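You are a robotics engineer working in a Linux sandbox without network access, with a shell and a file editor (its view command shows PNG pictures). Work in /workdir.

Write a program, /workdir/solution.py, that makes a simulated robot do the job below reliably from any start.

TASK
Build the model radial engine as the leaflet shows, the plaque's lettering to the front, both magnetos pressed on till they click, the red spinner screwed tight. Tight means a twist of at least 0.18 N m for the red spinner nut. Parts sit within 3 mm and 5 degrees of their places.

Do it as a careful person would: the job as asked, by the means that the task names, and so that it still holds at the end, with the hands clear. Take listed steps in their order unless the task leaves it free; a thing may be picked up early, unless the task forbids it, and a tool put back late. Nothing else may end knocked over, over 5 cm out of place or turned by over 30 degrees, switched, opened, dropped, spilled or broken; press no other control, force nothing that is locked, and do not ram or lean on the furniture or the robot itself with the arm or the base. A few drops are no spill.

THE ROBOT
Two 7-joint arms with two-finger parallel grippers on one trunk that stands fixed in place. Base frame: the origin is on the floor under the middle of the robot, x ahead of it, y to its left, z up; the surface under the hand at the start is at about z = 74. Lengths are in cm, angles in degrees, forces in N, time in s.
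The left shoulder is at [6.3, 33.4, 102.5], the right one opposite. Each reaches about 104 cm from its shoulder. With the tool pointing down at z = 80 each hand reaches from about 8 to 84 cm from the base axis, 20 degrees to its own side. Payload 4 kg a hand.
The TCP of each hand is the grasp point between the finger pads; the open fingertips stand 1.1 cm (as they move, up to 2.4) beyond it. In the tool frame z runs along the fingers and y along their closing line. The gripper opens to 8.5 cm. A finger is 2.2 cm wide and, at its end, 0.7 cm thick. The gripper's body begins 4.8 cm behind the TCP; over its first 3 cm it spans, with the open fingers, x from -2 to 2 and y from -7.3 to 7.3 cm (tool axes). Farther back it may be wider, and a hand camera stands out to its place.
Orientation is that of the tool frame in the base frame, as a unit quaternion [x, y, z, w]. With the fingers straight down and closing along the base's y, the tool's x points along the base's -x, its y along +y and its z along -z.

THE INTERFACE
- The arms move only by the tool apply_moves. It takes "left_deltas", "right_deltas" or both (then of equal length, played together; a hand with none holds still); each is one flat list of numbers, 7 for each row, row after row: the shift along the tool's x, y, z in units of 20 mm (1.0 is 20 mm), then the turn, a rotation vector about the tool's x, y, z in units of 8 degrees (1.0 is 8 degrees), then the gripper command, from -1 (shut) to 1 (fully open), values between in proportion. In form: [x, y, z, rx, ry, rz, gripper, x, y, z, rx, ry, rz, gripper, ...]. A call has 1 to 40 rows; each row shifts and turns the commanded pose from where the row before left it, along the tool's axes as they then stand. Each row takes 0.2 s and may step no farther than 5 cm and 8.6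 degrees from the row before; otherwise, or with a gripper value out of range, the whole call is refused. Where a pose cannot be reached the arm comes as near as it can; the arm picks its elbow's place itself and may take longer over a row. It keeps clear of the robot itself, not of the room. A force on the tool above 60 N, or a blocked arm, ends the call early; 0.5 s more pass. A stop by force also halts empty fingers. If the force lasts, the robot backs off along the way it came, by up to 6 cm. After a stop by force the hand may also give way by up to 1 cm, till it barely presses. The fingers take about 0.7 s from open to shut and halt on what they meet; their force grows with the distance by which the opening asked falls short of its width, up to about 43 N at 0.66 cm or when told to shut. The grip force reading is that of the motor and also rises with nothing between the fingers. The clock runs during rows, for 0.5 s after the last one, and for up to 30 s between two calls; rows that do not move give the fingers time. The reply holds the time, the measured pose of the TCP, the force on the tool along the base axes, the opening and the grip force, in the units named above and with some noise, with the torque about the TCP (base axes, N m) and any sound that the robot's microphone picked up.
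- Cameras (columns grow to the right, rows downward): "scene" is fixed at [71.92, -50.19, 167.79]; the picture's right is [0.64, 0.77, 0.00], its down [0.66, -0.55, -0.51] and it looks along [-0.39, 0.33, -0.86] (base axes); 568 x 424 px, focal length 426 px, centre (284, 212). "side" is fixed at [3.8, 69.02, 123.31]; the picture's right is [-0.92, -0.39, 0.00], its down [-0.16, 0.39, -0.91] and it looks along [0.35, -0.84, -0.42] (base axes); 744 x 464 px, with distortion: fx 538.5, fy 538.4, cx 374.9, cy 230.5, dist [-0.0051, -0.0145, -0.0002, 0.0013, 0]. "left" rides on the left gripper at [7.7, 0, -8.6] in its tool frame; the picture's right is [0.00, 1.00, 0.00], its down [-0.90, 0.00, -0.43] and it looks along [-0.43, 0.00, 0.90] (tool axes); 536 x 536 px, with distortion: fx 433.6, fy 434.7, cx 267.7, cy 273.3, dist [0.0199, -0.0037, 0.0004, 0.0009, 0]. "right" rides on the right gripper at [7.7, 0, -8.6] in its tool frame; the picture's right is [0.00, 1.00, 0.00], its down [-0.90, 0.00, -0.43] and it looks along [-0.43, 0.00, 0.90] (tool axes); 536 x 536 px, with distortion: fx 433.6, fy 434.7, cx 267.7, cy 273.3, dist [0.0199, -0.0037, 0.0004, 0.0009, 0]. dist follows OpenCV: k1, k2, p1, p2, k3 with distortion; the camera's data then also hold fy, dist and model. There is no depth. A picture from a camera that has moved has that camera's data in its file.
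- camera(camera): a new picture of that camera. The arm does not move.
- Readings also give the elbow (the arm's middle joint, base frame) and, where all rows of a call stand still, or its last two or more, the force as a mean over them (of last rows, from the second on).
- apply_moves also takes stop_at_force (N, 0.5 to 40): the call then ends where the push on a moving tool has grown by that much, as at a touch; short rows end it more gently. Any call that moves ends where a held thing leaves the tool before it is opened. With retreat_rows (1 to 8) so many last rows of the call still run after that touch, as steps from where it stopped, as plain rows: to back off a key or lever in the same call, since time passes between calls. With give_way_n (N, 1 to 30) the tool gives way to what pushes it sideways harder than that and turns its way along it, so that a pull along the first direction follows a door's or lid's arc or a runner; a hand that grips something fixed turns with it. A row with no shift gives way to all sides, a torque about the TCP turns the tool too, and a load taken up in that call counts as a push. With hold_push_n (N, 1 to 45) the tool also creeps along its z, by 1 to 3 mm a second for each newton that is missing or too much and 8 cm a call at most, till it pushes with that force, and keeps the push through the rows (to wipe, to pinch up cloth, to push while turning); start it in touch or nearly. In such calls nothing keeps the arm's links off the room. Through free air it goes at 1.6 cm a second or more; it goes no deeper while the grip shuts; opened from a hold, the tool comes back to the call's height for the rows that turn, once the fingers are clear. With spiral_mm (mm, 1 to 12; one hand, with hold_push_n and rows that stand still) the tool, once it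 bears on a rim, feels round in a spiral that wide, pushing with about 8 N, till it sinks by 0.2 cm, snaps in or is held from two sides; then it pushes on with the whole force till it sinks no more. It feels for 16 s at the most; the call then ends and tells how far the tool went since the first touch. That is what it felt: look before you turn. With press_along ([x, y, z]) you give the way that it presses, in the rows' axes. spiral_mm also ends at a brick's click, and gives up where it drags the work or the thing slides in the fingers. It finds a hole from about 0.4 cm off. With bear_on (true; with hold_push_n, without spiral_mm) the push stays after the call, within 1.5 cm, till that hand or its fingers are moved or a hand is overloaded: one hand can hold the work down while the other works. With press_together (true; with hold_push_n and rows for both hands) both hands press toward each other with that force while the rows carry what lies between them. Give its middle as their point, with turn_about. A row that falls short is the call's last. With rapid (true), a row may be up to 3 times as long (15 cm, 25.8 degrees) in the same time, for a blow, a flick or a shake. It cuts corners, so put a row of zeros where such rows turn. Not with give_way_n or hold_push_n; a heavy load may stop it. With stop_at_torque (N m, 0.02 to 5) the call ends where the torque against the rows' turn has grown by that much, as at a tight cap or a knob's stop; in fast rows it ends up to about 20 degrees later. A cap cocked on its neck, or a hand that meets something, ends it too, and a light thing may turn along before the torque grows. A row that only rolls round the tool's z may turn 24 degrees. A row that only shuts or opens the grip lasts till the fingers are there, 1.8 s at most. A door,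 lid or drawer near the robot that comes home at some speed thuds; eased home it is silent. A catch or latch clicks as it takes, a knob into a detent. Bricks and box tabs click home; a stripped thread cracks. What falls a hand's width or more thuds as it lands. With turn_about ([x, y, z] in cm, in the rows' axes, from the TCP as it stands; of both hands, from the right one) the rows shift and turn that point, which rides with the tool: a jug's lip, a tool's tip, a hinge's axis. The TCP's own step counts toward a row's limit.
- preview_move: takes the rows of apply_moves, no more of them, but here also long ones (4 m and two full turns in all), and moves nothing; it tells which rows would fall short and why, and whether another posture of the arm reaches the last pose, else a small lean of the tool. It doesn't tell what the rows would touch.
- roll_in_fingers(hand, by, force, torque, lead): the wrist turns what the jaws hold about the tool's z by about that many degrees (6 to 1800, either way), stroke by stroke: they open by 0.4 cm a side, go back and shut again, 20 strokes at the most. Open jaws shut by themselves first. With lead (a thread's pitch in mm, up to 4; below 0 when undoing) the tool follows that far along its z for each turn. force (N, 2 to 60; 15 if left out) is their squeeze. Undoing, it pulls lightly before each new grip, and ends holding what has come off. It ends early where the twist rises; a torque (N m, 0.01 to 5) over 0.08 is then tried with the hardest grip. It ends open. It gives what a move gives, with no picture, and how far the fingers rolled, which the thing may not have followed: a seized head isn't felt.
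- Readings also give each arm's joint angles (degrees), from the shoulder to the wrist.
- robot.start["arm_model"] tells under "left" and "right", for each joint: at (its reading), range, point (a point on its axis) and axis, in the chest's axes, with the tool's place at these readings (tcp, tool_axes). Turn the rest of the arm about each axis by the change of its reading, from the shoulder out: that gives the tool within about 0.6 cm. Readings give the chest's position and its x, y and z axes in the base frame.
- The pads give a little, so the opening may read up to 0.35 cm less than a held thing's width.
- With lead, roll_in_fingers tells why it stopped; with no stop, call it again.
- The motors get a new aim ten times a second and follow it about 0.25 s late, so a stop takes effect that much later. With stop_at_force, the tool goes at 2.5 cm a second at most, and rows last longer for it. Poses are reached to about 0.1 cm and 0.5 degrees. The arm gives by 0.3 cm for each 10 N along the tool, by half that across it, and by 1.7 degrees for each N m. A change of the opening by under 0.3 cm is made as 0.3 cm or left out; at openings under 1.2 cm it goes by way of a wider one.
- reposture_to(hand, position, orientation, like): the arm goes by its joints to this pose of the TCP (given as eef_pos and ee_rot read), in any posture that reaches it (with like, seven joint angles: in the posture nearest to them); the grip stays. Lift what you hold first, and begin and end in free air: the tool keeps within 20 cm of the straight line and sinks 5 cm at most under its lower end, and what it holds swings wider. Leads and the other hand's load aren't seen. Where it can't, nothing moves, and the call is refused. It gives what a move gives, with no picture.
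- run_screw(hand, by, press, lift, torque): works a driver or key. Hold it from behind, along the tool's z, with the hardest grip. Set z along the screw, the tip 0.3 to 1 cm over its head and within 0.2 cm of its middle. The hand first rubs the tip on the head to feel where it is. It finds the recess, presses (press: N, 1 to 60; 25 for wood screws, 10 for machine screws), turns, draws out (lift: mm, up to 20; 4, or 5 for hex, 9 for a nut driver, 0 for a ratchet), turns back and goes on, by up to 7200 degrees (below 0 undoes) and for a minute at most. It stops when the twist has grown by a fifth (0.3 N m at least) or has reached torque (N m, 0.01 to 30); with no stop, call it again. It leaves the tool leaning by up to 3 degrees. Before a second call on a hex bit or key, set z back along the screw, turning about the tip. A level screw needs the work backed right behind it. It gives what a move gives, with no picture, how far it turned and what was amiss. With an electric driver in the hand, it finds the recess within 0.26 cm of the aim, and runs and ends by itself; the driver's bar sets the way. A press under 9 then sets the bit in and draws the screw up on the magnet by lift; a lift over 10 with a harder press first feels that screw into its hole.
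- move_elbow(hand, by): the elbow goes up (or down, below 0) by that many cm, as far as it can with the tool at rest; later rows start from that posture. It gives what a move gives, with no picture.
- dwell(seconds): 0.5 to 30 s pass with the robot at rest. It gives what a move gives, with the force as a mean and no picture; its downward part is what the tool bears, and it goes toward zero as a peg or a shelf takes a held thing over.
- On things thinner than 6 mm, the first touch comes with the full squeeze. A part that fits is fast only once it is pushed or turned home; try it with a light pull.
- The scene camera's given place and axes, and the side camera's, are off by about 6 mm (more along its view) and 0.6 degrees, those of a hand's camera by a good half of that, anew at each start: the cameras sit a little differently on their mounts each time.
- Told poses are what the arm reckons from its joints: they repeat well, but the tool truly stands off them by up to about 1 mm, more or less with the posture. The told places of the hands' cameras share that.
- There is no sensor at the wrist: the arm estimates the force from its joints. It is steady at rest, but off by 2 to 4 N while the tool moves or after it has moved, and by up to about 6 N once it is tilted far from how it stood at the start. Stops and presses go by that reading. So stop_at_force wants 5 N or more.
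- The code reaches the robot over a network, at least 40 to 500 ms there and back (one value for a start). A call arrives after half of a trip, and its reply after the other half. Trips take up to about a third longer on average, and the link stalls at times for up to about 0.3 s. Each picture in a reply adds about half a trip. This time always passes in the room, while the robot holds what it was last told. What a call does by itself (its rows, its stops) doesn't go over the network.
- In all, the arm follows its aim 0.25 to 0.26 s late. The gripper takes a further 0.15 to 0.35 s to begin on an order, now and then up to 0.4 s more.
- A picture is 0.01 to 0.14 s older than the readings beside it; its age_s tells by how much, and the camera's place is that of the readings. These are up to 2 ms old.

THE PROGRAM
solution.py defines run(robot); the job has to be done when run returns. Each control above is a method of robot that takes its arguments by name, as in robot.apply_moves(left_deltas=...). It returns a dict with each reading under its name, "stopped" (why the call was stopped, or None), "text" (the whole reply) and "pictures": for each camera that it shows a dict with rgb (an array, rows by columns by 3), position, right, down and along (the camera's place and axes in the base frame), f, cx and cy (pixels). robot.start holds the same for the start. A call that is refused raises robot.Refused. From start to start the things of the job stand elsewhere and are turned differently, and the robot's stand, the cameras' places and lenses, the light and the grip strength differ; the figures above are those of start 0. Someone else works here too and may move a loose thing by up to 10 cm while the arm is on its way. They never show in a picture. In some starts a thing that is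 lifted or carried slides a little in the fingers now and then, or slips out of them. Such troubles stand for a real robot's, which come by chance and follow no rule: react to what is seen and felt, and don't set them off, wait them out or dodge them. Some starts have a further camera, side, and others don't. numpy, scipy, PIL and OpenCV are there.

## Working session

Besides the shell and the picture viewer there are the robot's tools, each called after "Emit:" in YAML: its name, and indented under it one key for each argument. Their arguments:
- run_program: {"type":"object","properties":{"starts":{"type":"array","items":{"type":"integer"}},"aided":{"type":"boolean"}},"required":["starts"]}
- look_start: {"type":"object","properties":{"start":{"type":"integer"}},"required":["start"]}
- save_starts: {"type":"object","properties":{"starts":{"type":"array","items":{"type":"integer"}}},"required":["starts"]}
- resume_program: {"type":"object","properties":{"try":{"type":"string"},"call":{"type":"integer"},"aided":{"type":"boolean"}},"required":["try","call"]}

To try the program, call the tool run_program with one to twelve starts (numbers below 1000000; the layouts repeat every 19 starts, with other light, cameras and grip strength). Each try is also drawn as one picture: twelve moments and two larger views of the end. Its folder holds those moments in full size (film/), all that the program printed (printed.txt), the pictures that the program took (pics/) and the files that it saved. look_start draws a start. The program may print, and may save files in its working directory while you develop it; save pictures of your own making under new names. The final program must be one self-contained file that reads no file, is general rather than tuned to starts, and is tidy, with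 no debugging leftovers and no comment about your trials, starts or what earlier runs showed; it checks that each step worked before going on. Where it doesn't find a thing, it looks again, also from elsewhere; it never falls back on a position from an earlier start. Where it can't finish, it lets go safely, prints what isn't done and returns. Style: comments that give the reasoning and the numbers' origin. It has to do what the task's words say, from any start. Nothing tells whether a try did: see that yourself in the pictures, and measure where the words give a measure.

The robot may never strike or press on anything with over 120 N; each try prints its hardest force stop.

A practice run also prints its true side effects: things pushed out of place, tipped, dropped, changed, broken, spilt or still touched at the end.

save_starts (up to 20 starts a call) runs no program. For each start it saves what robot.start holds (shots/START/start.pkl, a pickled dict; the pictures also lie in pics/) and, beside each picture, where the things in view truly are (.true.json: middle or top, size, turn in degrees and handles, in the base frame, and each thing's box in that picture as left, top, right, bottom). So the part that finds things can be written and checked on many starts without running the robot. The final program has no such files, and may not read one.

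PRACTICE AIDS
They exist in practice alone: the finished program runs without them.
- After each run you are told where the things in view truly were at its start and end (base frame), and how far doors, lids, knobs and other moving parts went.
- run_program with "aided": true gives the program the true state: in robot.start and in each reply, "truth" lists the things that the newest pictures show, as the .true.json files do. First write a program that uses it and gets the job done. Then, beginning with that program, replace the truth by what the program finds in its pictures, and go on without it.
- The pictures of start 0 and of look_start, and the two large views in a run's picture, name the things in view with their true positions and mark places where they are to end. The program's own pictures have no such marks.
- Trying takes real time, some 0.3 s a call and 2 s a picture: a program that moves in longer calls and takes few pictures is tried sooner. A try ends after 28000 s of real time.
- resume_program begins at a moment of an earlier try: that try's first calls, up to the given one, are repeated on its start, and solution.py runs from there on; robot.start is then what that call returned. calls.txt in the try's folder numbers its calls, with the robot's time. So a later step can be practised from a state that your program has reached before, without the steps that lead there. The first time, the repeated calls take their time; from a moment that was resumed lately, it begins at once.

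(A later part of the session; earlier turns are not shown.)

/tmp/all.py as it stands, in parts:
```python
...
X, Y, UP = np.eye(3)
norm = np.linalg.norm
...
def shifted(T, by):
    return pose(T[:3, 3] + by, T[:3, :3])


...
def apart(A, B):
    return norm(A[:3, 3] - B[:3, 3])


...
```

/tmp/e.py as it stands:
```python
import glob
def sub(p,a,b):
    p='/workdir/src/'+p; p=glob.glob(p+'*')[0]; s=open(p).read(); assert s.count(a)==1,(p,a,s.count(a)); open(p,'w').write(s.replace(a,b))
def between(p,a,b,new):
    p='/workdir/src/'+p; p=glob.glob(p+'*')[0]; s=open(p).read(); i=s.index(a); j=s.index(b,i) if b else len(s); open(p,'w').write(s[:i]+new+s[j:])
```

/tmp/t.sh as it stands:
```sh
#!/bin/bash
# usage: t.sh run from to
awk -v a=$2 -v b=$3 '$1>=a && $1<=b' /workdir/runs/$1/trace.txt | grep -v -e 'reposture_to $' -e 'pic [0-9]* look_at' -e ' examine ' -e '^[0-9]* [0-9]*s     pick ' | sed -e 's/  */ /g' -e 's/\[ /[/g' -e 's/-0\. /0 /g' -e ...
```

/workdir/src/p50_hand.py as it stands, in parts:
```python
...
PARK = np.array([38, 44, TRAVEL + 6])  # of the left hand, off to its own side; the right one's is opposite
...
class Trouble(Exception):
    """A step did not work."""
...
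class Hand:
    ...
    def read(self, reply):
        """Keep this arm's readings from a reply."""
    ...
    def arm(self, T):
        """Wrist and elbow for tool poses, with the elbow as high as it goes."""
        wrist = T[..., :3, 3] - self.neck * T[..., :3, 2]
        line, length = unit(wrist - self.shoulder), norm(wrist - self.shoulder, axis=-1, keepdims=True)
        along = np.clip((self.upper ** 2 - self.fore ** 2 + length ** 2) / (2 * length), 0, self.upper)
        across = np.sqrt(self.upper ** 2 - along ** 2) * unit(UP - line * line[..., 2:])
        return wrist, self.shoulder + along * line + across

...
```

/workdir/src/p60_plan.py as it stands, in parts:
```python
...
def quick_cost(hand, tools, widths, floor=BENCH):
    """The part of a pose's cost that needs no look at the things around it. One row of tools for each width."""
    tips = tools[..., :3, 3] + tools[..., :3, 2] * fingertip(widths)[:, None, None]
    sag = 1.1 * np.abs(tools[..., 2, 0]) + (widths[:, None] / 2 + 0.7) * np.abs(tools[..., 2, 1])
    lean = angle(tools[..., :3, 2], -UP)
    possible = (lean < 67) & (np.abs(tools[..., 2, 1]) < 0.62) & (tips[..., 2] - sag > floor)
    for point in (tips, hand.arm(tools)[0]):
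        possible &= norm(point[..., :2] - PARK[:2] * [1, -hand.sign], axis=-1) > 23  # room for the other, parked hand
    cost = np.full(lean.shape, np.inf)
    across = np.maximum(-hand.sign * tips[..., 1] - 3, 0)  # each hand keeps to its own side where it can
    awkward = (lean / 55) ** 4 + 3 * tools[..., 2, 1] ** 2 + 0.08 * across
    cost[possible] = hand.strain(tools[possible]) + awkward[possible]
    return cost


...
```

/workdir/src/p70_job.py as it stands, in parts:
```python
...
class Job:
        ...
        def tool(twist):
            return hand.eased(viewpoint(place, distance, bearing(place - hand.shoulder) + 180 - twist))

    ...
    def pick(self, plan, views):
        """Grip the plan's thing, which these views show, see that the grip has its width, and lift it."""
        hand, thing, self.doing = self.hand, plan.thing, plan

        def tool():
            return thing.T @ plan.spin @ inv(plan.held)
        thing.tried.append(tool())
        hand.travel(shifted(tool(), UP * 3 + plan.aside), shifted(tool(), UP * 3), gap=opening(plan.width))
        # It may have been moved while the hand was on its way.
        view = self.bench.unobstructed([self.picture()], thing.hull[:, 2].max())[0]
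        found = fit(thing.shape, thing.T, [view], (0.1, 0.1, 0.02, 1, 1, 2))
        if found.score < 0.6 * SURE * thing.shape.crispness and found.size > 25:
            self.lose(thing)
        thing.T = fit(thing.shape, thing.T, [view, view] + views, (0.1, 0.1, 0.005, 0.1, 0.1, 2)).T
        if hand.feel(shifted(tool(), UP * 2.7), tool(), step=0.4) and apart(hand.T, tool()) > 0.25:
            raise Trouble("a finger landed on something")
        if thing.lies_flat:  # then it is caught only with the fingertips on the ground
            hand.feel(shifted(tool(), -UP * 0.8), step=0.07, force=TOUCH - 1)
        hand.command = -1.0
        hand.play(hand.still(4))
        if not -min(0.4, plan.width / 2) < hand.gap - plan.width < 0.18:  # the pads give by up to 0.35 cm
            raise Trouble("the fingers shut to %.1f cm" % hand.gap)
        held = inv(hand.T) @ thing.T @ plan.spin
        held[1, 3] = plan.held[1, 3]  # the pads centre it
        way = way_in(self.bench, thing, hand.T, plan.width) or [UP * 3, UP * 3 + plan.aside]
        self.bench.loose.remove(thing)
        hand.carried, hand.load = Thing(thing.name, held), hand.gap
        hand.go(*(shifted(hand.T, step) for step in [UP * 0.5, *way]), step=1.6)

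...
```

```bash
cd /workdir; cat > /tmp/ed.py <<'E'
exec(open('/tmp/e.py').read())
sub('p60','''    for point in (tips, hand.arm(tools)[0]):
        possible &= norm(point[..., :2] - PARK[:2] * [1, -hand.sign], axis=-1) > 23  # room for the other, parked hand
''','''    wrist = hand.arm(tools)[0]
    for point, other, room in ((tips, PARK, 23), (wrist, PARK, 23), (wrist, np.abs(hand.shoulder), 15)):
        possible &= norm(point[..., :2] - other[:2] * [1, -hand.sign], axis=-1) > room  # for the other, parked arm
''')
sub('p70','''        # It may have been moved while the hand was on its way.
''','''        if apart(hand.T, shifted(tool(), UP * 3)) > 0.7:
            raise Trouble("the arm does not get there")
        # It may have been moved while the hand was on its way.
''')
E
python3 /tmp/ed.py; grep -n '.\{121,\}' src/p*.py; for x in 3811:206 3805:351 3805:618 3814:459 3800:341; do s=${x%:*}; n=${x#*:}; echo == $s; /tmp/t.sh 029_start$s $((n-25)) $((n+1)) 140 | grep -v -e ' pic ' -e fitted -e 'stopped in row' -e 'lower False' -e ' best ' -e STEP -e move_elbow -e identify -e 'pick False'| tail -9; done
```

```text
== 3811
181 plan cylinder [43.69 38.42 76.2 ] tilt 0 left c2.4 w2.3 lean 0>0 held [2.1 0 1.76] seat [2.81 -1.35]
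188 plan cylinder [43.73 38.4 76.17] tilt 0 left c2.4 w2.3 lean 0>0 held [2.1 0 1.76] seat [2.81 -1.35]
198 slid [-0.06 -0.01 -0.05] [0 0 0.]
201 slid [-0.02 0 -0.02] [0.01 3.12 0.14]
204 slid [0. 0 0.] [0 0 -0.]
205 feel came_to_rest True left [-0.02 -0.04 0.41] F [0.3 0.9 -4.9] gap 2.27
206 feel came_to_rest True left [-0.02 -0.04 1.63] F [-1.1 2. 0 ] gap 2.27
206 PRINT cylinder: it binds in its slot
207 feel recover False left [0. -0.03 0.06] F [0.7 1.3 -1. ] gap 2.27
== 3805
339 slid [-0.07 -0.01 -0.06] [0. 0 0.]
342 slid [0. 0 0.] [0. 0 0.]
344 feel lower True left [0.05 -0.04 0.62] F [1. 2.7 0.6] gap 2.29
346 slid [0. 0 0.] [0. 0 0.]
349 slid [0. 0 0.] [0. 0 0.]
350 feel came_to_rest True left [-0.1 -0.09 0.64] F [0.1 -1.8 -1.2] gap 2.29
351 feel came_to_rest True left [-0.09 -0.08 1.83] F [-0.9 -0.4 0.4] gap 2.29
351 PRINT cylinder: it binds in its slot
352 feel recover False left [0.07 0.18 0.12] F [2.4 1.3 -3.4] gap 2.29
== 3805
606 slid [-0.11 -0.02 -0.09] [0 0 0.]
609 slid [0. 0 0.] [0 0 0.]
611 feel lower True left [-0.03 0.03 0.59] F [2.4 2.6 -1.5] gap 2.29
613 slid [0. 0 0.] [0 0 0.]
616 slid [0. 0 0.] [0 0 0.]
617 feel came_to_rest True left [-0.12 0.02 0.96] F [-1.6 1. -0.4] gap 2.29
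618 feel came_to_rest True left [-0.12 0.02 2.15] F [-1.5 2.2 0.3] gap 2.29
618 PRINT cylinder: it binds in its slot
619 feel recover False left [0.08 -0.04 0.12] F [2.8 1.3 -2.5] gap 2.29
== 3814
448 feel lower True left [-0.02 0.03 0.66] F [0.3 -1.2 -2.7] gap 2.27
450 slid [0. 0 0.] [0. 0 0.]
452 feel lower True left [0.04 0.01 0.83] F [-1. -1. 0.6] gap 2.27
454 slid [-0.03 0.01 -0.03] [0.02 2.84 -0.16]
457 slid [0. 0 0.] [0. 0 0.]
458 feel came_to_rest True left [0.01 -0.11 0.63] F [2.5 -3.5 -2.4] gap 2.27
459 feel came_to_rest True left [-0.01 -0.12 1.81] F [1.8 -3.3 -0.4] gap 2.27
459 PRINT cylinder: it binds in its slot
460 feel recover False left [0.01 0.34 -0.01] F [0.2 -1.1 -3.5] gap 2.27
== 3800
329 slid [-0.01 0.01 0.07] [0. 0 -0.]
332 slid [0 0 0.03] [0. 0 -0.]
334 feel lower True left [0.01 0.13 0.55] F [-0.7 1.4 -1.6] gap 2.28
336 slid [0 0 0.01] [0. 0 -0.]
339 slid [-0.02 0 -0.02] [0. 0 -0.]
340 feel came_to_rest True left [0.03 0.09 0.53] F [-1.3 0.3 -4.2] gap 2.28
341 feel came_to_rest True left [0.04 0.09 1.7 ] F [-1.4 0.7 -1.2] gap 2.28
341 PRINT cylinder: it binds in its slot
342 feel recover False left [-0.01 0.09 0.16] F [-1.3 0.5 -3.9] gap 2.28
```

```bash
cd /workdir && cat build.sh && ./build.sh && wc solution.py src/*.py && grep -n '.\{121,\}' solution.py; python3 -m pyflakes solution.py 2>&1 | head
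```

```text
#!/bin/sh
cd /workdir; cat src/p[0-9]*.py $1 > solution.py
  2083  14119 107733 solution.py
    38    233   1696 src/base0.py
    55    177   3073 src/base1.py
    89    330   5752 src/dev.py
    66    190   4613 src/exp1.py
    17     42    986 src/exp2.py
    69    230   5336 src/exp3.py
    66    204   4785 src/exp4.py
    63    207   4598 src/exp5.py
    13     38    576 src/exp6.py
    56    180   4011 src/exph.py
   123    530   7859 src/log.py
   267   1511  11443 src/p10_geo.py
   253   1706  12362 src/p20_parts.py
   209   1513  11425 src/p30_view.py
   307   2242  17236 src/p40_find.py
   194   1199   9601 src/p50_hand.py
   231   1988  13425 src/p60_plan.py
   622   3960  32241 src/p70_job.py
    31    105   1724 src/util.py
  4852  30704 260475 total
python3.13: No module named pyflakes
```

```bash
cd /workdir && md5sum solution.py && python3 -c "import solution" && cat src/p70_job.py | head -330
```

```text
ed53d386af308e05547c31977c4dcf86  solution.py


# ---------------------------------------------------------------------------
# The job
# ---------------------------------------------------------------------------

# How far above its seat a part first meets the engine; the others meet it at the shaft's tip.
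ENTRIES = {"plaque": 0.7, "cylinder": 2.6, "magneto": 0.9}
CHAMFER = 0.55  # a part that has missed its opening may still get this far past its entry
THREAD_PITCH = 1.25  # mm, that of the 8 mm shaft
TIGHT = 0.3  # N m: well over the 0.18 asked for, and under the 0.45 at which the pads slip on the spinner
FASTENED = ("magneto", "spinner")  # the other parts go home by their weight
PLAIN = 0.025  # plain brass varies by about 0.01 of its brightness, a line of lettering by 0.04 or more
MIDDLE_LINE, TOP_LINE = (1.1, 1.6), (1.9, 2.2)  # the heights of the plaque's lettering; below them it is plain


def nudges(name):
    """Where to feel for an opening that a part has missed, in its seat's frame. Openings take it from 0.15 cm off."""
    twice_as_seen = np.zeros((2, 3))
    if name == "cylinder":
        return np.r_[twice_as_seen, np.outer((0.15, -0.15, 0.3, -0.3), X), np.outer((0.25, -0.25), Y)]
    step = 0.1 if name == "plaque" else 0.14
    return np.r_[twice_as_seen, step * flat([0, 180, 60, 240, 120, 300]), 2 * step * flat(np.arange(0, 360, 36))]


def turned_over(name, T):
    """The pose at which a part fills the same room upside down."""
    return T @ pose(2 * SHAPES[name].middle, rot(X * 180))


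def levelled(name, T):
    """The same pose of a round part with its x level, and of a plain washer with its higher face as the top."""
    if name in ("thrust collar", "hub plate") and T[2, 2] < 0:
        T = turned_over(name, T)
    return T @ turn(UP * (bearing(T[2]) - 90)) if name in ROUND else T


def in_place(name, T, home):
    """Within the task's 3 mm and 5 degrees, less a little for the error of measuring."""
    return apart(T, home) < 0.27 and (angle(T[:3, 2], UP) if name in ROUND else norm(rotvec(inv(home) @ T))) < 4.2


def lettering(T, views, line):
    """How strongly the plaque's face is patterned along this line; PLAIN if no view faces it."""
    face = apply(T, grid([0.15], span(-2, 2, 0.04), span(*line, 0.1))).reshape(101, -1, 3)

    def facing(view):
        return unit(view.camera[:3, 3] - T[:3, 3]) @ T[:3, 0]
    view = max(views, key=facing)
    if facing(view) < 0.2:
        return PLAIN
    grey = sample(view.tone, view.project(face)[0]).mean(-1)
    return np.std(grey / ndimage.uniform_filter1d(grey + 1, 15, axis=0))


def as_it_reads(T, views):
    """Of the four poses that give the plaque this outline, the one that its lettering bears out."""
    T = max(T, turned_over("plaque", T), key=lambda way: way[2, 2])  # judge by its upper half, which nothing hides
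    T = max(T, T @ turn(UP * 180), key=lambda way: lettering(way, views, MIDDLE_LINE) + lettering(way, views, TOP_LINE))
    upside_down = lettering(T, views, TOP_LINE) < min(PLAIN, 0.4 * lettering(T, views, MIDDLE_LINE))
    return turned_over("plaque", T) if upside_down else T


def follow_slide(part, view):
    """Correct the pose of a part that may have slid or swung between the pads."""
    T, middle, down = part.T, part.middle, -part.T[:3, 2]
    if not view.shows(view.project(apply(view.tool, middle))[0]):
        return

    def best(guesses, slack, odds):
        return best_fit(part.shape, guesses, [view], slack, (9, 7, 5, 4, 3, 2, 2), held=True,
                        likely=lambda other: odds - 0.1 * apart(other, T) - 0.004 * norm(rotvec(other @ inv(T))))
    slid = [shifted(T, down * slide) for slide in span(-0.4, 1, 0.2)]
    swung = [pose(UP * 1.8) @ turn(Y * a) @ pose(-UP * 1.8) @ T for a in (-24, -17, -11, -6, 6, 11, 17, 24)]
    found = max(best(slid, (0.02, 0.02, 0.02, 0.2, 0.1, 0.5), 1),
                best(swung, (0.03, 0.02, 0.03, 0.2, 2, 0.5), 0.8), key=merit)
    if found.score < 0.8 * SURE:
        return
    # A picture places it to 0.2 mm across the line of sight, but only to 4 mm along it. So weigh
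    # the picture against what is to be expected: that it stays within 0.5 mm, or slides down.
    moved, sight = apply(found.T, part.shape.middle) - middle, unit(middle - CAMERA[:3, 3])
    sunk = (moved - sight * (moved @ sight)) @ down > 0
    expected = 0.05 ** 2 * np.eye(3) + 0.25 ** 2 * np.outer(down, down) * sunk
    twist = rotvec(found.T @ inv(T))
    twist *= max(0, 1 - (5 / part.shape.radius / (norm(twist) + 1e-6)) ** 2)  # turns of under 1 mm at its rim are noise
    expected += np.radians(norm(twist)) ** 2 * np.eye(3)
    moved = expected @ np.linalg.solve(expected + 0.02 ** 2 * np.eye(3) + 0.4 ** 2 * np.outer(sight, sight), moved)
    part.T = pose(middle + moved, rot(twist)) @ pose(-middle) @ T


class Job:
    def __init__(self, robot):
        self.robot = robot
        self.hands = [Hand(robot, side) for side in ("left", "right")]
        self.hand = self.hands[0]  # the one at work; the other is parked
        self.bench = None
        self.doing = None  # the plan for the part in the hand

    def use(self, hand):
        """Let this hand work, with the other one out of its way."""
        if hand is not self.hand:
            self.hand.park()
            self.hand = hand

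    def nearest_hand(self, place):
        return min(self.hands, key=lambda hand: norm(hand.shoulder - place))

    # ----- Looking

    def look_at(self, place, distance, count=2):
        """Pictures from a quarter turn apart round a place, from farther off if the hand needs that for room."""
        hand, body = self.hand, hand_points(8.5, 8.5)
        twists = np.arange(count) * 90.0
        twists += np.clip(hand.sign * hand.joints[6] - twists.mean(), -145, 145 - twists[-1])  # of the last joint
        twists = sorted(twists, reverse=bool(hand.sign * hand.joints[6] > twists.mean()))

        def tool(twist):
            return hand.eased(viewpoint(place, distance, bearing(place - hand.shoulder) + 180 - twist))

        def room(twist):
            things = [self.bench.stand, *self.bench.fixtures]
            return min(thing.distance(apply(tool(twist), body) + UP * up).min() for thing in things for up in (0, 4, 8))
        while min(map(room, span(twists[0], twists[-1], 15))) < 1.5:
            distance += 2.5
        hand.travel(tool(twists[0]), gap=8.5)
        views = [self.picture()]
        for twist in twists[1:]:
            hand.go(tool(twist))
            views.append(self.picture())
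        return views

    def picture(self):
        """A picture from the hand at work. What it carries is measured in it, and then masked."""
        view, part = self.hand.picture(), self.hand.carried
        if part:
            hull = apply(view.tool, part.hull)
            if part.name != "plaque":  # the lines of its lettering would be taken for its edges
                follow_slide(part, *self.bench.unobstructed([view], hull[:, 2].max()))
            view.mask(hull, 4)
        return view

    def sweep(self, hand):
        """Pictures of the hand's half of the bench. From 43 cm up each spans 53 cm, so they overlap by half."""
        self.use(hand)
        views = []
        for x, y, slant in ((34, 39, 5), (60, 39, 22), (60, 12, 22), (34, 12, 5)):
            target = np.array([x, y * hand.sign, BENCH + 1])
            yaw = bearing(target - hand.shoulder) + 30 * hand.sign
            hand.travel(hand.eased(viewpoint(target, 43 / np.cos(np.radians(slant)), yaw, slant)))
            views.append(self.picture())
        return views

    def find_stand(self, views=None):
        """Roughly, from these pictures or from new ones."""
        stand, hand = self.bench.stand, self.hand
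        for attempt in range(4):
            if views is None and attempt < 3 and stand.T is not None:
                yaw = bearing(stand.T[:3, 3] - hand.shoulder) + hand.sign * (40 + 60 * attempt)
                hand.travel(hand.eased(viewpoint(stand.T[:3, 3] + flat(yaw) * 11 * bool(hand.carried), 48, yaw, 15)))
                views = [self.picture()]
            elif views is None:
                views = [view for other in ([hand] if hand.carried else self.hands) for view in self.sweep(other)]
                self.use(hand)
            fits, views = self.bench.find_big("stand", stand.shape, views, 1), None
            if fits and fits[0].score > SURE:
                stand.T = fits[0].T
                return
        raise Trouble("the stand is not to be seen")

    def calibrate(self, hand):
        """Fit the stand and the camera's mount together to four pictures from all round."""
        self.use(hand)
        stand = self.bench.stand
        looks = (30, 30, 25, 4), (130, 15, 24, -4), (215, 0, 23, 4), (300, 25, 25, -4)
        for attempt in range(4):
            views, top = [], apply(stand.T, UP * 11)
            for around, slant, distance, aside in looks:
                yaw = bearing(top - hand.shoulder) + hand.sign * (around + 7 * attempt)
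                hand.travel(hand.eased(viewpoint(top + aside * flat(yaw + 90), distance + 3 * attempt, yaw, slant)))
                views.append(self.picture())
            hand.mount.error = np.eye(4)
            # At this distance the errors of the mount and of the rough place add up to some 40 px.
            found = fit(STAND, stand.T, views, (1, 1, 0.03, 1e-3, 1e-3, 5), np.geomspace(45, 1.8, 24), calibrate=True)
            if min(fit(STAND, found.T, [view], FIXED, [2]).score for view in views) > SURE:
                stand.T = found.T
                return
            hand.mount.error = np.eye(4)
            self.find_stand()
        raise Trouble("the %s camera could not be calibrated" % hand.side)

    def survey(self):
        """Find the stand, calibrate both cameras on it, then find the boards and the parts."""
        left, right = self.hands
        right.park()
        views = self.sweep(left) + self.sweep(right)
        for hand in self.hands:
            hand.mount.white = bench_colour([view for view in views if view.mount is hand.mount])
        self.bench = bench = Bench(front_edge(views))
        self.find_stand(views)
        self.calibrate(right)
        self.calibrate(left)
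        for found in bench.find_big("board", SHAPES["board"], views, 3):
            if found.score > SURE and all(apart(found.T, board.T) > 20 for board in bench.boards):
                bench.boards.append(Thing("board", found.T))
        if not bench.boards:
            raise Trouble("the kit is not to be seen")
        for board in sorted(bench.boards, key=lambda board: board.T[1, 3]):
            self.use(self.nearest_hand(board.middle))
            views += self.look_at(board.middle, 33, 4)
        bench.find_fixtures(views)
        bench.find_missing(views, 2)
        bench.fixtures += [Thing("rails", thing.T, RAILS) for thing in bench.loose if thing.name == "plaque"]

    def look_around(self, place):
        """Look for missing parts within about 20 cm of a place: twice as far as someone else may move one."""
        self.use(self.nearest_hand(place))
        views = self.look_at(np.array([*place[:2], BENCH]), 36, 4)
        self.bench.find_missing(views, 6)
        return views

    def hunt(self, name):
        """Look for a part over the boards and the stand, then all over the bench."""
        bench, views = self.bench, []
        self.check_stand()
        for area in [bench.stand, *bench.boards, None]:
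            if area:
                views += self.look_around(area.T[:3, 3])
            else:
                bench.find_missing(views + [view for hand in self.hands for view in self.sweep(hand)], 20)
            if not bench.missing(name):
                return
        bench.phantoms, bench.least = [], 0.75 * SURE  # next time, even a faint or once rejected match is looked at
        raise Trouble("it is not to be seen")

    def lose(self, thing):
        self.bench.loose.remove(thing)
        raise Lost("it is no longer where it was", thing.middle)

    def examine(self, thing):
        """Measure a part and its neighbours from close by."""
        bench = self.bench
        hard_to_see = thing.name == "plaque" or thing.tilt > 45 or bench.under_engine(thing)
        count = 4 if hard_to_see or thing.doubtful or thing.tried else 2
        views = bench.unobstructed(self.look_at(thing.middle, 19, count), thing.hull[:, 2].max())
        found = bench.identify(thing.name, apply(thing.T, CLUES[thing.name][1]), views, thing)
        if found.score < SURE:
            bench.phantoms.append(thing.middle)
            self.lose(thing)
        thing.T = levelled(thing.name, found.T)
        if thing.tilt < 14:
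            # A slight tilt is more often a flaw of the fit than real: try it upright about its foot, middle and top.
            axis, half = thing.T[:3, 2], thing.shape.half[2]
            righted = [shifted(turned(thing.T, swing(axis, UP)), (axis - UP) * k * half) for k in range(3)]
            upright = best_fit(thing.shape, righted, views, (1, 1, 0.3, 1e-3, 1e-3, 20))
            if upright.score > (0.8 if thing.tilt < 6 else 0.93) * found.score:
                thing.T = upright.T
        if thing.name == "plaque":
            thing.T = as_it_reads(thing.T, views)
            if thing.lies_flat:  # a fit that sinks it into the ground by a hair would leave nothing to grip
                thing.T = shifted(thing.T, -UP * min(0, bench.height(thing.shape, thing.T)))
            for rails in bench.fixtures:
                rails.T = thing.T if apart(rails.T, thing.T) < 1 else rails.T
        for other in bench.loose:
            seeing = bench.seeing(other.middle, 2, views)
            if other is not thing and len(seeing) > 1:
                found = best_fit(other.shape, [other.T], seeing)
                if found.score > 1.3 * SURE:
                    other.T = found.T
        return views

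    def overview(self, yaw):
        """A picture with the camera nearly over the shaft, in which the fingers hide little of the stand."""
        place = self.bench.stand.T[:3, 3] + 4.5 * flat(yaw)
        self.hand.travel(self.hand.raised(pose(place, attitude(yaw))))
        return self.picture()

    def measure_stand(self, views):
        """Tells whether the stand is still about where it was."""
        stand = self.bench.stand

        def fitted(T):
            return fit(stand.shape, T, views, (1, 1, 0.02, 1e-3, 1e-3, 5), (12, 9, 6, 4, 3, 2, 2))
        found = fitted(stand.T)
        if found.score < 1.5 * SURE:
            found = max([found, *(fitted(shifted(stand.T, 1.2 * flat(a))) for a in range(0, 360, 45))], key=merit)
        if found.score > 1.25 * SURE:
            stand.T = found.T
        return found.score > 1.25 * SURE

    def check_stand(self):
        """See whether the stand has been moved, and if so where to."""
        for _ in range(3):
            if self.measure_stand([self.overview(bearing(self.bench.stand.T[:3, 3]))]):
                return
            self.find_stand()

    def propeller_twist(self, view):
        """How far the fitted propeller has turned: from this picture or, if that leaves a doubt, a proper look."""
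        def measured(views, angles):
            home = self.bench.stand.T @ SEATS["propeller"][0]
            poses = [turned(home, UP * a) for a in angles]
            found = best_fit(SHAPES["propeller"], poses, views, (0.02, 0.02, 0.02, 0.01, 0.01, 10))
            return rotvec(inv(home) @ found.T)[2], found.score > 0.8 * SURE
        twist, seen = measured([view], range(-8, 9, 4))
        if abs(twist) > 2.5 or not seen:
            twist, seen = measured(self.look_at(apply(self.bench.stand.T, UP * 16), 25), range(-90, 90, 4))
        return twist * seen

    # ----- Handling

    def plan(self, things):
        """Fit one of the things; failing that, put one of them, or a thing that hems it in, somewhere handier."""
        bench, hands = self.bench, self.hands
        plans = itertools.chain(
            (plan_fitting(bench, hands, thing) for thing in things),
            (plan_setting_down(bench, hands, thing) for thing in things),
            (plan_setting_down(bench, hands, other, thing) for thing in things for other in bench.loose
             if other is not thing and other.distance(thing.hull).min() < 3))
        return next(filter(None, plans), None)

    def pick(self, plan, views):
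        """Grip the plan's thing, which these views show, see that the grip has its width, and lift it."""
        hand, thing, self.doing = self.hand, plan.thing, plan

        def tool():
            return thing.T @ plan.spin @ inv(plan.held)
        thing.tried.append(tool())
        hand.travel(shifted(tool(), UP * 3 + plan.aside), shifted(tool(), UP * 3), gap=opening(plan.width))
        if apart(hand.T, shifted(tool(), UP * 3)) > 0.7:
            raise Trouble("the arm does not get there")
```

```bash
cd /workdir && sed -n 331,622p src/p70_job.py
```

```text
        # It may have been moved while the hand was on its way.
        view = self.bench.unobstructed([self.picture()], thing.hull[:, 2].max())[0]
        found = fit(thing.shape, thing.T, [view], (0.1, 0.1, 0.02, 1, 1, 2))
        if found.score < 0.6 * SURE * thing.shape.crispness and found.size > 25:
            self.lose(thing)
        thing.T = fit(thing.shape, thing.T, [view, view] + views, (0.1, 0.1, 0.005, 0.1, 0.1, 2)).T
        if hand.feel(shifted(tool(), UP * 2.7), tool(), step=0.4) and apart(hand.T, tool()) > 0.25:
            raise Trouble("a finger landed on something")
        if thing.lies_flat:  # then it is caught only with the fingertips on the ground
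            hand.feel(shifted(tool(), -UP * 0.8), step=0.07, force=TOUCH - 1)
        hand.command = -1.0
        hand.play(hand.still(4))
        if not -min(0.4, plan.width / 2) < hand.gap - plan.width < 0.18:  # the pads give by up to 0.35 cm
            raise Trouble("the fingers shut to %.1f cm" % hand.gap)
        held = inv(hand.T) @ thing.T @ plan.spin
        held[1, 3] = plan.held[1, 3]  # the pads centre it
        way = way_in(self.bench, thing, hand.T, plan.width) or [UP * 3, UP * 3 + plan.aside]
        self.bench.loose.remove(thing)
        hand.carried, hand.load = Thing(thing.name, held), hand.gap
        hand.go(*(shifted(hand.T, step) for step in [UP * 0.5, *way]), step=1.6)

    def let_go(self):
        hand = self.hand
        hand.open_to(opening(hand.gap))
        hand.go(shifted(hand.T, UP * 3), step=1)

    def set_down(self, goal):
        """Lower the carried part until it touches the ground at this pose, and leave it there."""
        hand, part = self.hand, self.hand.carried
        hand.travel(shifted(goal, UP * 3) @ inv(part.T))
        self.picture()
        hand.feel(shifted(goal, UP) @ inv(part.T), shifted(goal, -UP * 0.1) @ inv(part.T), step=0.3)
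        self.bench.loose.append(Thing(part.name, hand.T @ part.T))
        self.let_go()

    def bring(self):
        """Carry the part over the stand and measure that. Returns its goal in the stand's frame, and the picture."""
        bench, part = self.bench, self.hand.carried
        for _ in range(4):
            goal = inv(bench.stand.T) @ self.doing.goal
            view = self.overview(yaw_and_lean(self.doing.goal @ inv(part.T))[0])
            if self.measure_stand([view]):
                self.doing = self.doing._replace(goal=bench.stand.T @ goal)
                return goal, view
            self.find_stand()
            plan = redirect(bench, self.doing, seat_goals(bench, part.name))
            if not plan:
                raise Trouble("the stand has been moved, and this grip no longer suits it")
            self.doing = plan
        raise Trouble("the stand cannot be measured")

    def insert(self):
        """Lower the carried part onto its seat, feeling for the opening. Returns its goal in the stand's frame."""
        hand, part, stand = self.hand, self.hand.carried, self.bench.stand
        entry = ENTRIES.get(part.name, SHAFT_TOP - self.doing.seat[2, 3])

        def tool(height, twist=0):
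            return stand.T @ goal @ pose(nudge + UP * height, rot(UP * twist)) @ inv(part.T)

        def height():
            return (hand.T @ part.T - stand.T @ goal)[2, 3]

        def lower(rim, aside=np.eye(4)):
            """Slowly past this height, so that a miss is a light touch. Returns the height reached."""
            hand.feel(tool(height()) @ aside, tool(rim + 0.45) @ aside)
            hand.feel(tool(max(rim - 0.8, -0.1)) @ aside, step=0.07, force=TOUCH - 1)
            return height()

        def gone_in():
            # The spinner sinks just 0.28 cm before its thread bears, and a slide in the fingers can hide
            # the 0.7 cm of the plaque or the 0.9 of a magneto. So compare these with a sure miss.
            if part.name == "spinner" or misses and entry < 1:
                rim = lower(entry, pose([0.33, 0.38, 0]))
                hand.go(shifted(hand.T, UP))
                return lower(rim) < rim - (0.15 if part.name == "spinner" else 0.35)
            rim = entry - 1.5 * (part.name == "front cover")  # which is hollow that deep
            if lower(rim) < rim - CHAMFER and part.name == "cylinder":
                self.picture()  # caught on the rim, it may swing in the fingers before the arm feels it
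            return height() < rim - CHAMFER and angle((hand.T @ part.T)[:3, 2], UP) < 6

        def came_to_rest():
            """Down the rest of the way; tells whether something bears the part."""
            for twist in (0, 2.5, -2.5, 5, -5, 8, -8):
                if twist:  # the cover's holes have missed the studs
                    hand.go(tool(height() + 0.2), tool(height() + 0.2, twist))
                if height() > 0.6:
                    hand.feel(tool(0.5, twist), step=0.25)
                touched = hand.feel(tool(-0.7, twist), step=0.1)
                if height() < 0.7 or part.name != "front cover":
                    return touched
            raise Trouble("it does not go over the studs")
        misses = 0
        for nudge in nudges(part.name):
            if misses % 4 == 0:
                goal, overview = self.bring()
                hand.travel(tool(entry + 1.2))
            self.measure_stand([self.picture(), overview])
            if angle(part.T[:3, 2], self.doing.held[:3, 2]) > 9:
                raise Trouble("it has swung in the fingers")
            if not gone_in():
                misses += 1
            elif part.name not in ("magneto", "spinner") and not came_to_rest():
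                misses = 0  # nothing bears it: the stand has been moved
            elif part.name == "cylinder" and height() > 0.7:
                raise Trouble("it binds in its slot")  # whereas on the shaft, a part slides home once it is let go
            else:
                return goal
            hand.go(shifted(hand.T, UP * max(1.2, entry + 0.6 - height())), step=1)
        raise Trouble("it does not go in")

    def press_home(self):
        """A magneto snaps onto its stud at about 10 N; push fits take up to 24 N."""
        for force in (12, 24):
            self.hand.feel(shifted(self.hand.T, -UP * 1.5), step=0.1, force=force)
            if "snap" in self.hand.heard:
                return
        raise Trouble("it does not click")

    def straighten_propeller(self, twist):
        """Fingers that close round a blade, where it is widest, turn it to their middle from 20 degrees off."""
        hand = self.hand
        for aim in span(twist, 0, 20)[1:]:
            hub = self.bench.stand.T @ SEATS["propeller"][0] @ turn(UP * aim)
            tools = [pose([0, y, 1.2], attitude(yaw)) for y in (-6.5, 6.5) for yaw in (-90, 90)]
            hand.travel(hand.eased(min((hub @ tool for tool in tools), key=hand.strain)), gap=8.5)
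            hand.close_slowly(2.3)
            hand.open_to(4)

    def screw(self, seat):
        """Run the spinner down its thread until the wrist feels the full twist, and see that it is home."""
        hand, shape, stand = self.hand, self.hand.carried.shape, self.bench.stand
        above = (hand.T @ hand.carried.T - stand.T @ seat)[2, 3]
        grip, torque, tight = shifted(hand.T, -stand.T[:3, 3]), TIGHT, False
        hand.carried = None
        for _ in range(12):
            way = -1 if tight else 1  # back it off if it is tight too soon, or on a crooked propeller
            reply = hand.read(self.robot.roll_in_fingers(
                hand=hand.side, by=840 if way > 0 else -360, force=15, lead=way * THREAD_PITCH, torque=torque))
            hand.command, tight = hand.gap / 4.25 - 1, way > 0 and "rose to the torque" in reply["text"]
            home, view = stand.T @ seat, self.picture()
            poses = [shifted(home, UP * z) for z in (above, max(above - 0.29 * way, 0))]  # 840 degrees make 0.29 cm
            above = (best_fit(shape, poses, [view], (0.02, 0.02, 0.5, 0.01, 0.01, 0.01), (4, 3, 2, 2)).T - home)[2, 3]
            twist = self.propeller_twist(view)
            if tight and above < 0.25 and abs(twist) < 4:
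                hand.go(shifted(hand.T, UP * 4), step=1)
                return
            if not tight and abs(twist) > 2.5:
                self.straighten_propeller(twist)
            if not tight and above < 0.05:
                torque = 0.8 * TIGHT  # weak fingers may slip before they feel the full twist
            # The fingertips sink by up to 0.36 cm in one go; on the hub plate they would drag the propeller round.
            grip[2, 3] = seat[2, 3] + fingertip(2.8) + max(above, 0.25) + 0.4
            if apart(hand.T, view.tool) > 1:
                self.check_stand()
                hand.travel(shifted(grip, stand.T[:3, 3]), gap=4.2)
            hand.go(shifted(grip, stand.T[:3, 3]))
        raise Trouble("it does not come tight")

    def fit_on(self):
        """Put the carried part on its seat, fasten it if it needs that, and see that it is there."""
        hand, name = self.hand, self.hand.carried.name
        hand.heard = ""
        try:
            goal = self.insert()
        except Lost as lost:
            if norm((lost.place - self.doing.goal[:3, 3])[:2]) > 6:
                raise
            print("%s: %s over its seat" % (name, lost))  # so it may have dropped into place
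            self.recover()
            self.check_seated(name, inv(self.bench.stand.T) @ self.doing.goal, felt=False)
        else:
            if name == "magneto":
                self.press_home()
            if name == "spinner":
                self.screw(goal)
            else:
                self.let_go()
                self.check_seated(name, goal, felt=True)
        self.bench.fill(name, self.doing.seat)

    def check_seated(self, name, seat, felt):
        """If it was felt to go home, a glance from where the hand is; in doubt, a proper look from all round."""
        bench = self.bench
        part = Thing(name, bench.stand.T @ seat)
        top = part.hull[:, 2].max()
        if felt and name != "plaque":  # which one picture cannot tell from its groove
            views = bench.unobstructed([self.picture()], top)
            found = best_fit(part.shape, [part.T], views, (0.3, 0.3, 1e-3, 0.5, 0.5, 5))
            if found.score > SURE and apart(found.T, part.T) < 0.13 and in_place(name, found.T, part.T):
                return
        views = self.look_at(part.middle, 20, 4 if name == "plaque" else 3)
        self.measure_stand(views)
        home, views = bench.stand.T @ seat, bench.unobstructed(views, top)
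        at_home = best_fit(part.shape, [home], views, (0.05, 0.05, 0.05, 0.3, 0.3, 0.3), (3, 2, 2)).score
        poses = [shifted(home, UP * z) for z in span(0, 3, 0.4)] + [turned(home, UP * a) for a in (-12, -6, 6, 12)]
        found = best_fit(part.shape, poses, views, (0.5, 0.5, 1, 5, 5, 20))
        # Its seat is the likeliest place, so it takes a clearly better fit elsewhere to undo the step.
        astray = found.score > 1.4 * at_home and not in_place(name, found.T, home)
        if found.score > SURE and (astray or name in FASTENED and not felt):
            bench.loose.append(Thing(name, found.T))
            raise Trouble("it is not down on its seat")
        if max(at_home, found.score * in_place(name, found.T, home)) < (0.55 if felt else 1) * SURE:
            raise Lost("it has fallen off", part.middle)
        if name == "plaque" and lettering(home, views, TOP_LINE) < 1.3 * PLAIN:
            part.T = as_it_reads(home, views)
            if not in_place(name, part.T, home):
                bench.loose.append(part)
                raise Trouble("its lettering is the wrong way round")

    def step(self, name):
        """One move toward fitting a part of this kind."""
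        bench = self.bench
        things = [thing for thing in reversed(bench.loose) if thing.name == name]
        things.sort(key=lambda thing: thing.tilt // 40)  # upright ones first, and of those the one seen last
        if not things:
            self.hunt(name)
            return
        # One that lies under the engine, or may really do so, comes first: each further part would hem it in more.
        urgent = [thing for thing in things if thing.doubtful or bench.under_engine(thing)]
        plan = self.plan(urgent) or self.plan(things)
        thing = plan.thing if plan else things[0]
        self.use(plan.hand if plan else self.nearest_hand(thing.middle))
        views = self.examine(thing)
        plan = self.plan([thing] if thing.name == name else things)
        if not plan:
            thing.tried, thing.doubtful = [], True
            raise Trouble("no way to grip it")
        if plan.hand is self.hand and plan.thing is thing:
            self.pick(plan, views)
            if plan.seat is None:
                self.set_down(plan.goal)
            else:
                self.fit_on()

    def recover(self):
        """Get the hand clear and empty: what it still holds is set down on a free spot, upright if it can be."""
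        hand, bench = self.hand, self.bench
        if not hand.carried:
            hand.open_to(opening(hand.gap))
        hand.feel(hand.raised(hand.T), force=20)
        if hand.carried:
            thing = self.doing.thing
            spots, as_it_lay = free_spots(bench, self.hands, thing), thing.T @ self.doing.spin
            plans = (redirect(bench, self.doing._replace(held=held), spot_goals(bench, thing, spots, ways))
                     for ways in (rests([0]), rests((-28, 28)), [as_it_lay[:3, :3]])
                     for held in (hand.carried.T, self.doing.held))
            self.set_down(next((plan.goal for plan in plans if plan), as_it_lay))

    def fit_one(self, name):
        """Step on, and mend what goes wrong, until one more part of this kind is on its seat."""
        empty, troubles, trouble = len(self.bench.seats[name]), collections.Counter(), None
        for _ in range(16):
            try:
                if trouble:
                    self.recover()
                    self.check_stand()
                if isinstance(trouble, Lost):
                    self.look_around(trouble.place)
                    if self.bench.missing(name):
                        self.hunt(name)
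                trouble = None
                self.step(name)
            except Trouble as new:
                print("%s: %s" % (name, new))
                trouble = new
                troubles[str(new)] += 1
            if len(self.bench.seats[name]) < empty:
                return
            if troubles["it is not to be seen"] > 1 or troubles["no way to grip it"] > 3:
                break
        raise Trouble("the %s could not be fitted" % name)

    def build(self):
        self.survey()
        for name, seats in SEATS.items():
            for _ in seats:
                self.fit_one(name)


def run(robot):
    job = Job(robot)
    try:
        job.build()
        print("The engine is built.")
    except (Trouble, robot.Refused) as trouble:
        seats = job.bench.seats if job.bench else SEATS
        left_over = ", ".join("%d %s" % (len(empty), name) for name, empty in seats.items() if empty)
        print("Stopped: %s. Not fitted: %s." % (trouble, left_over))
        with contextlib.suppress(Trouble, robot.Refused):
            job.recover()
    with contextlib.suppress(Trouble, robot.Refused):
        job.hand.park()
```

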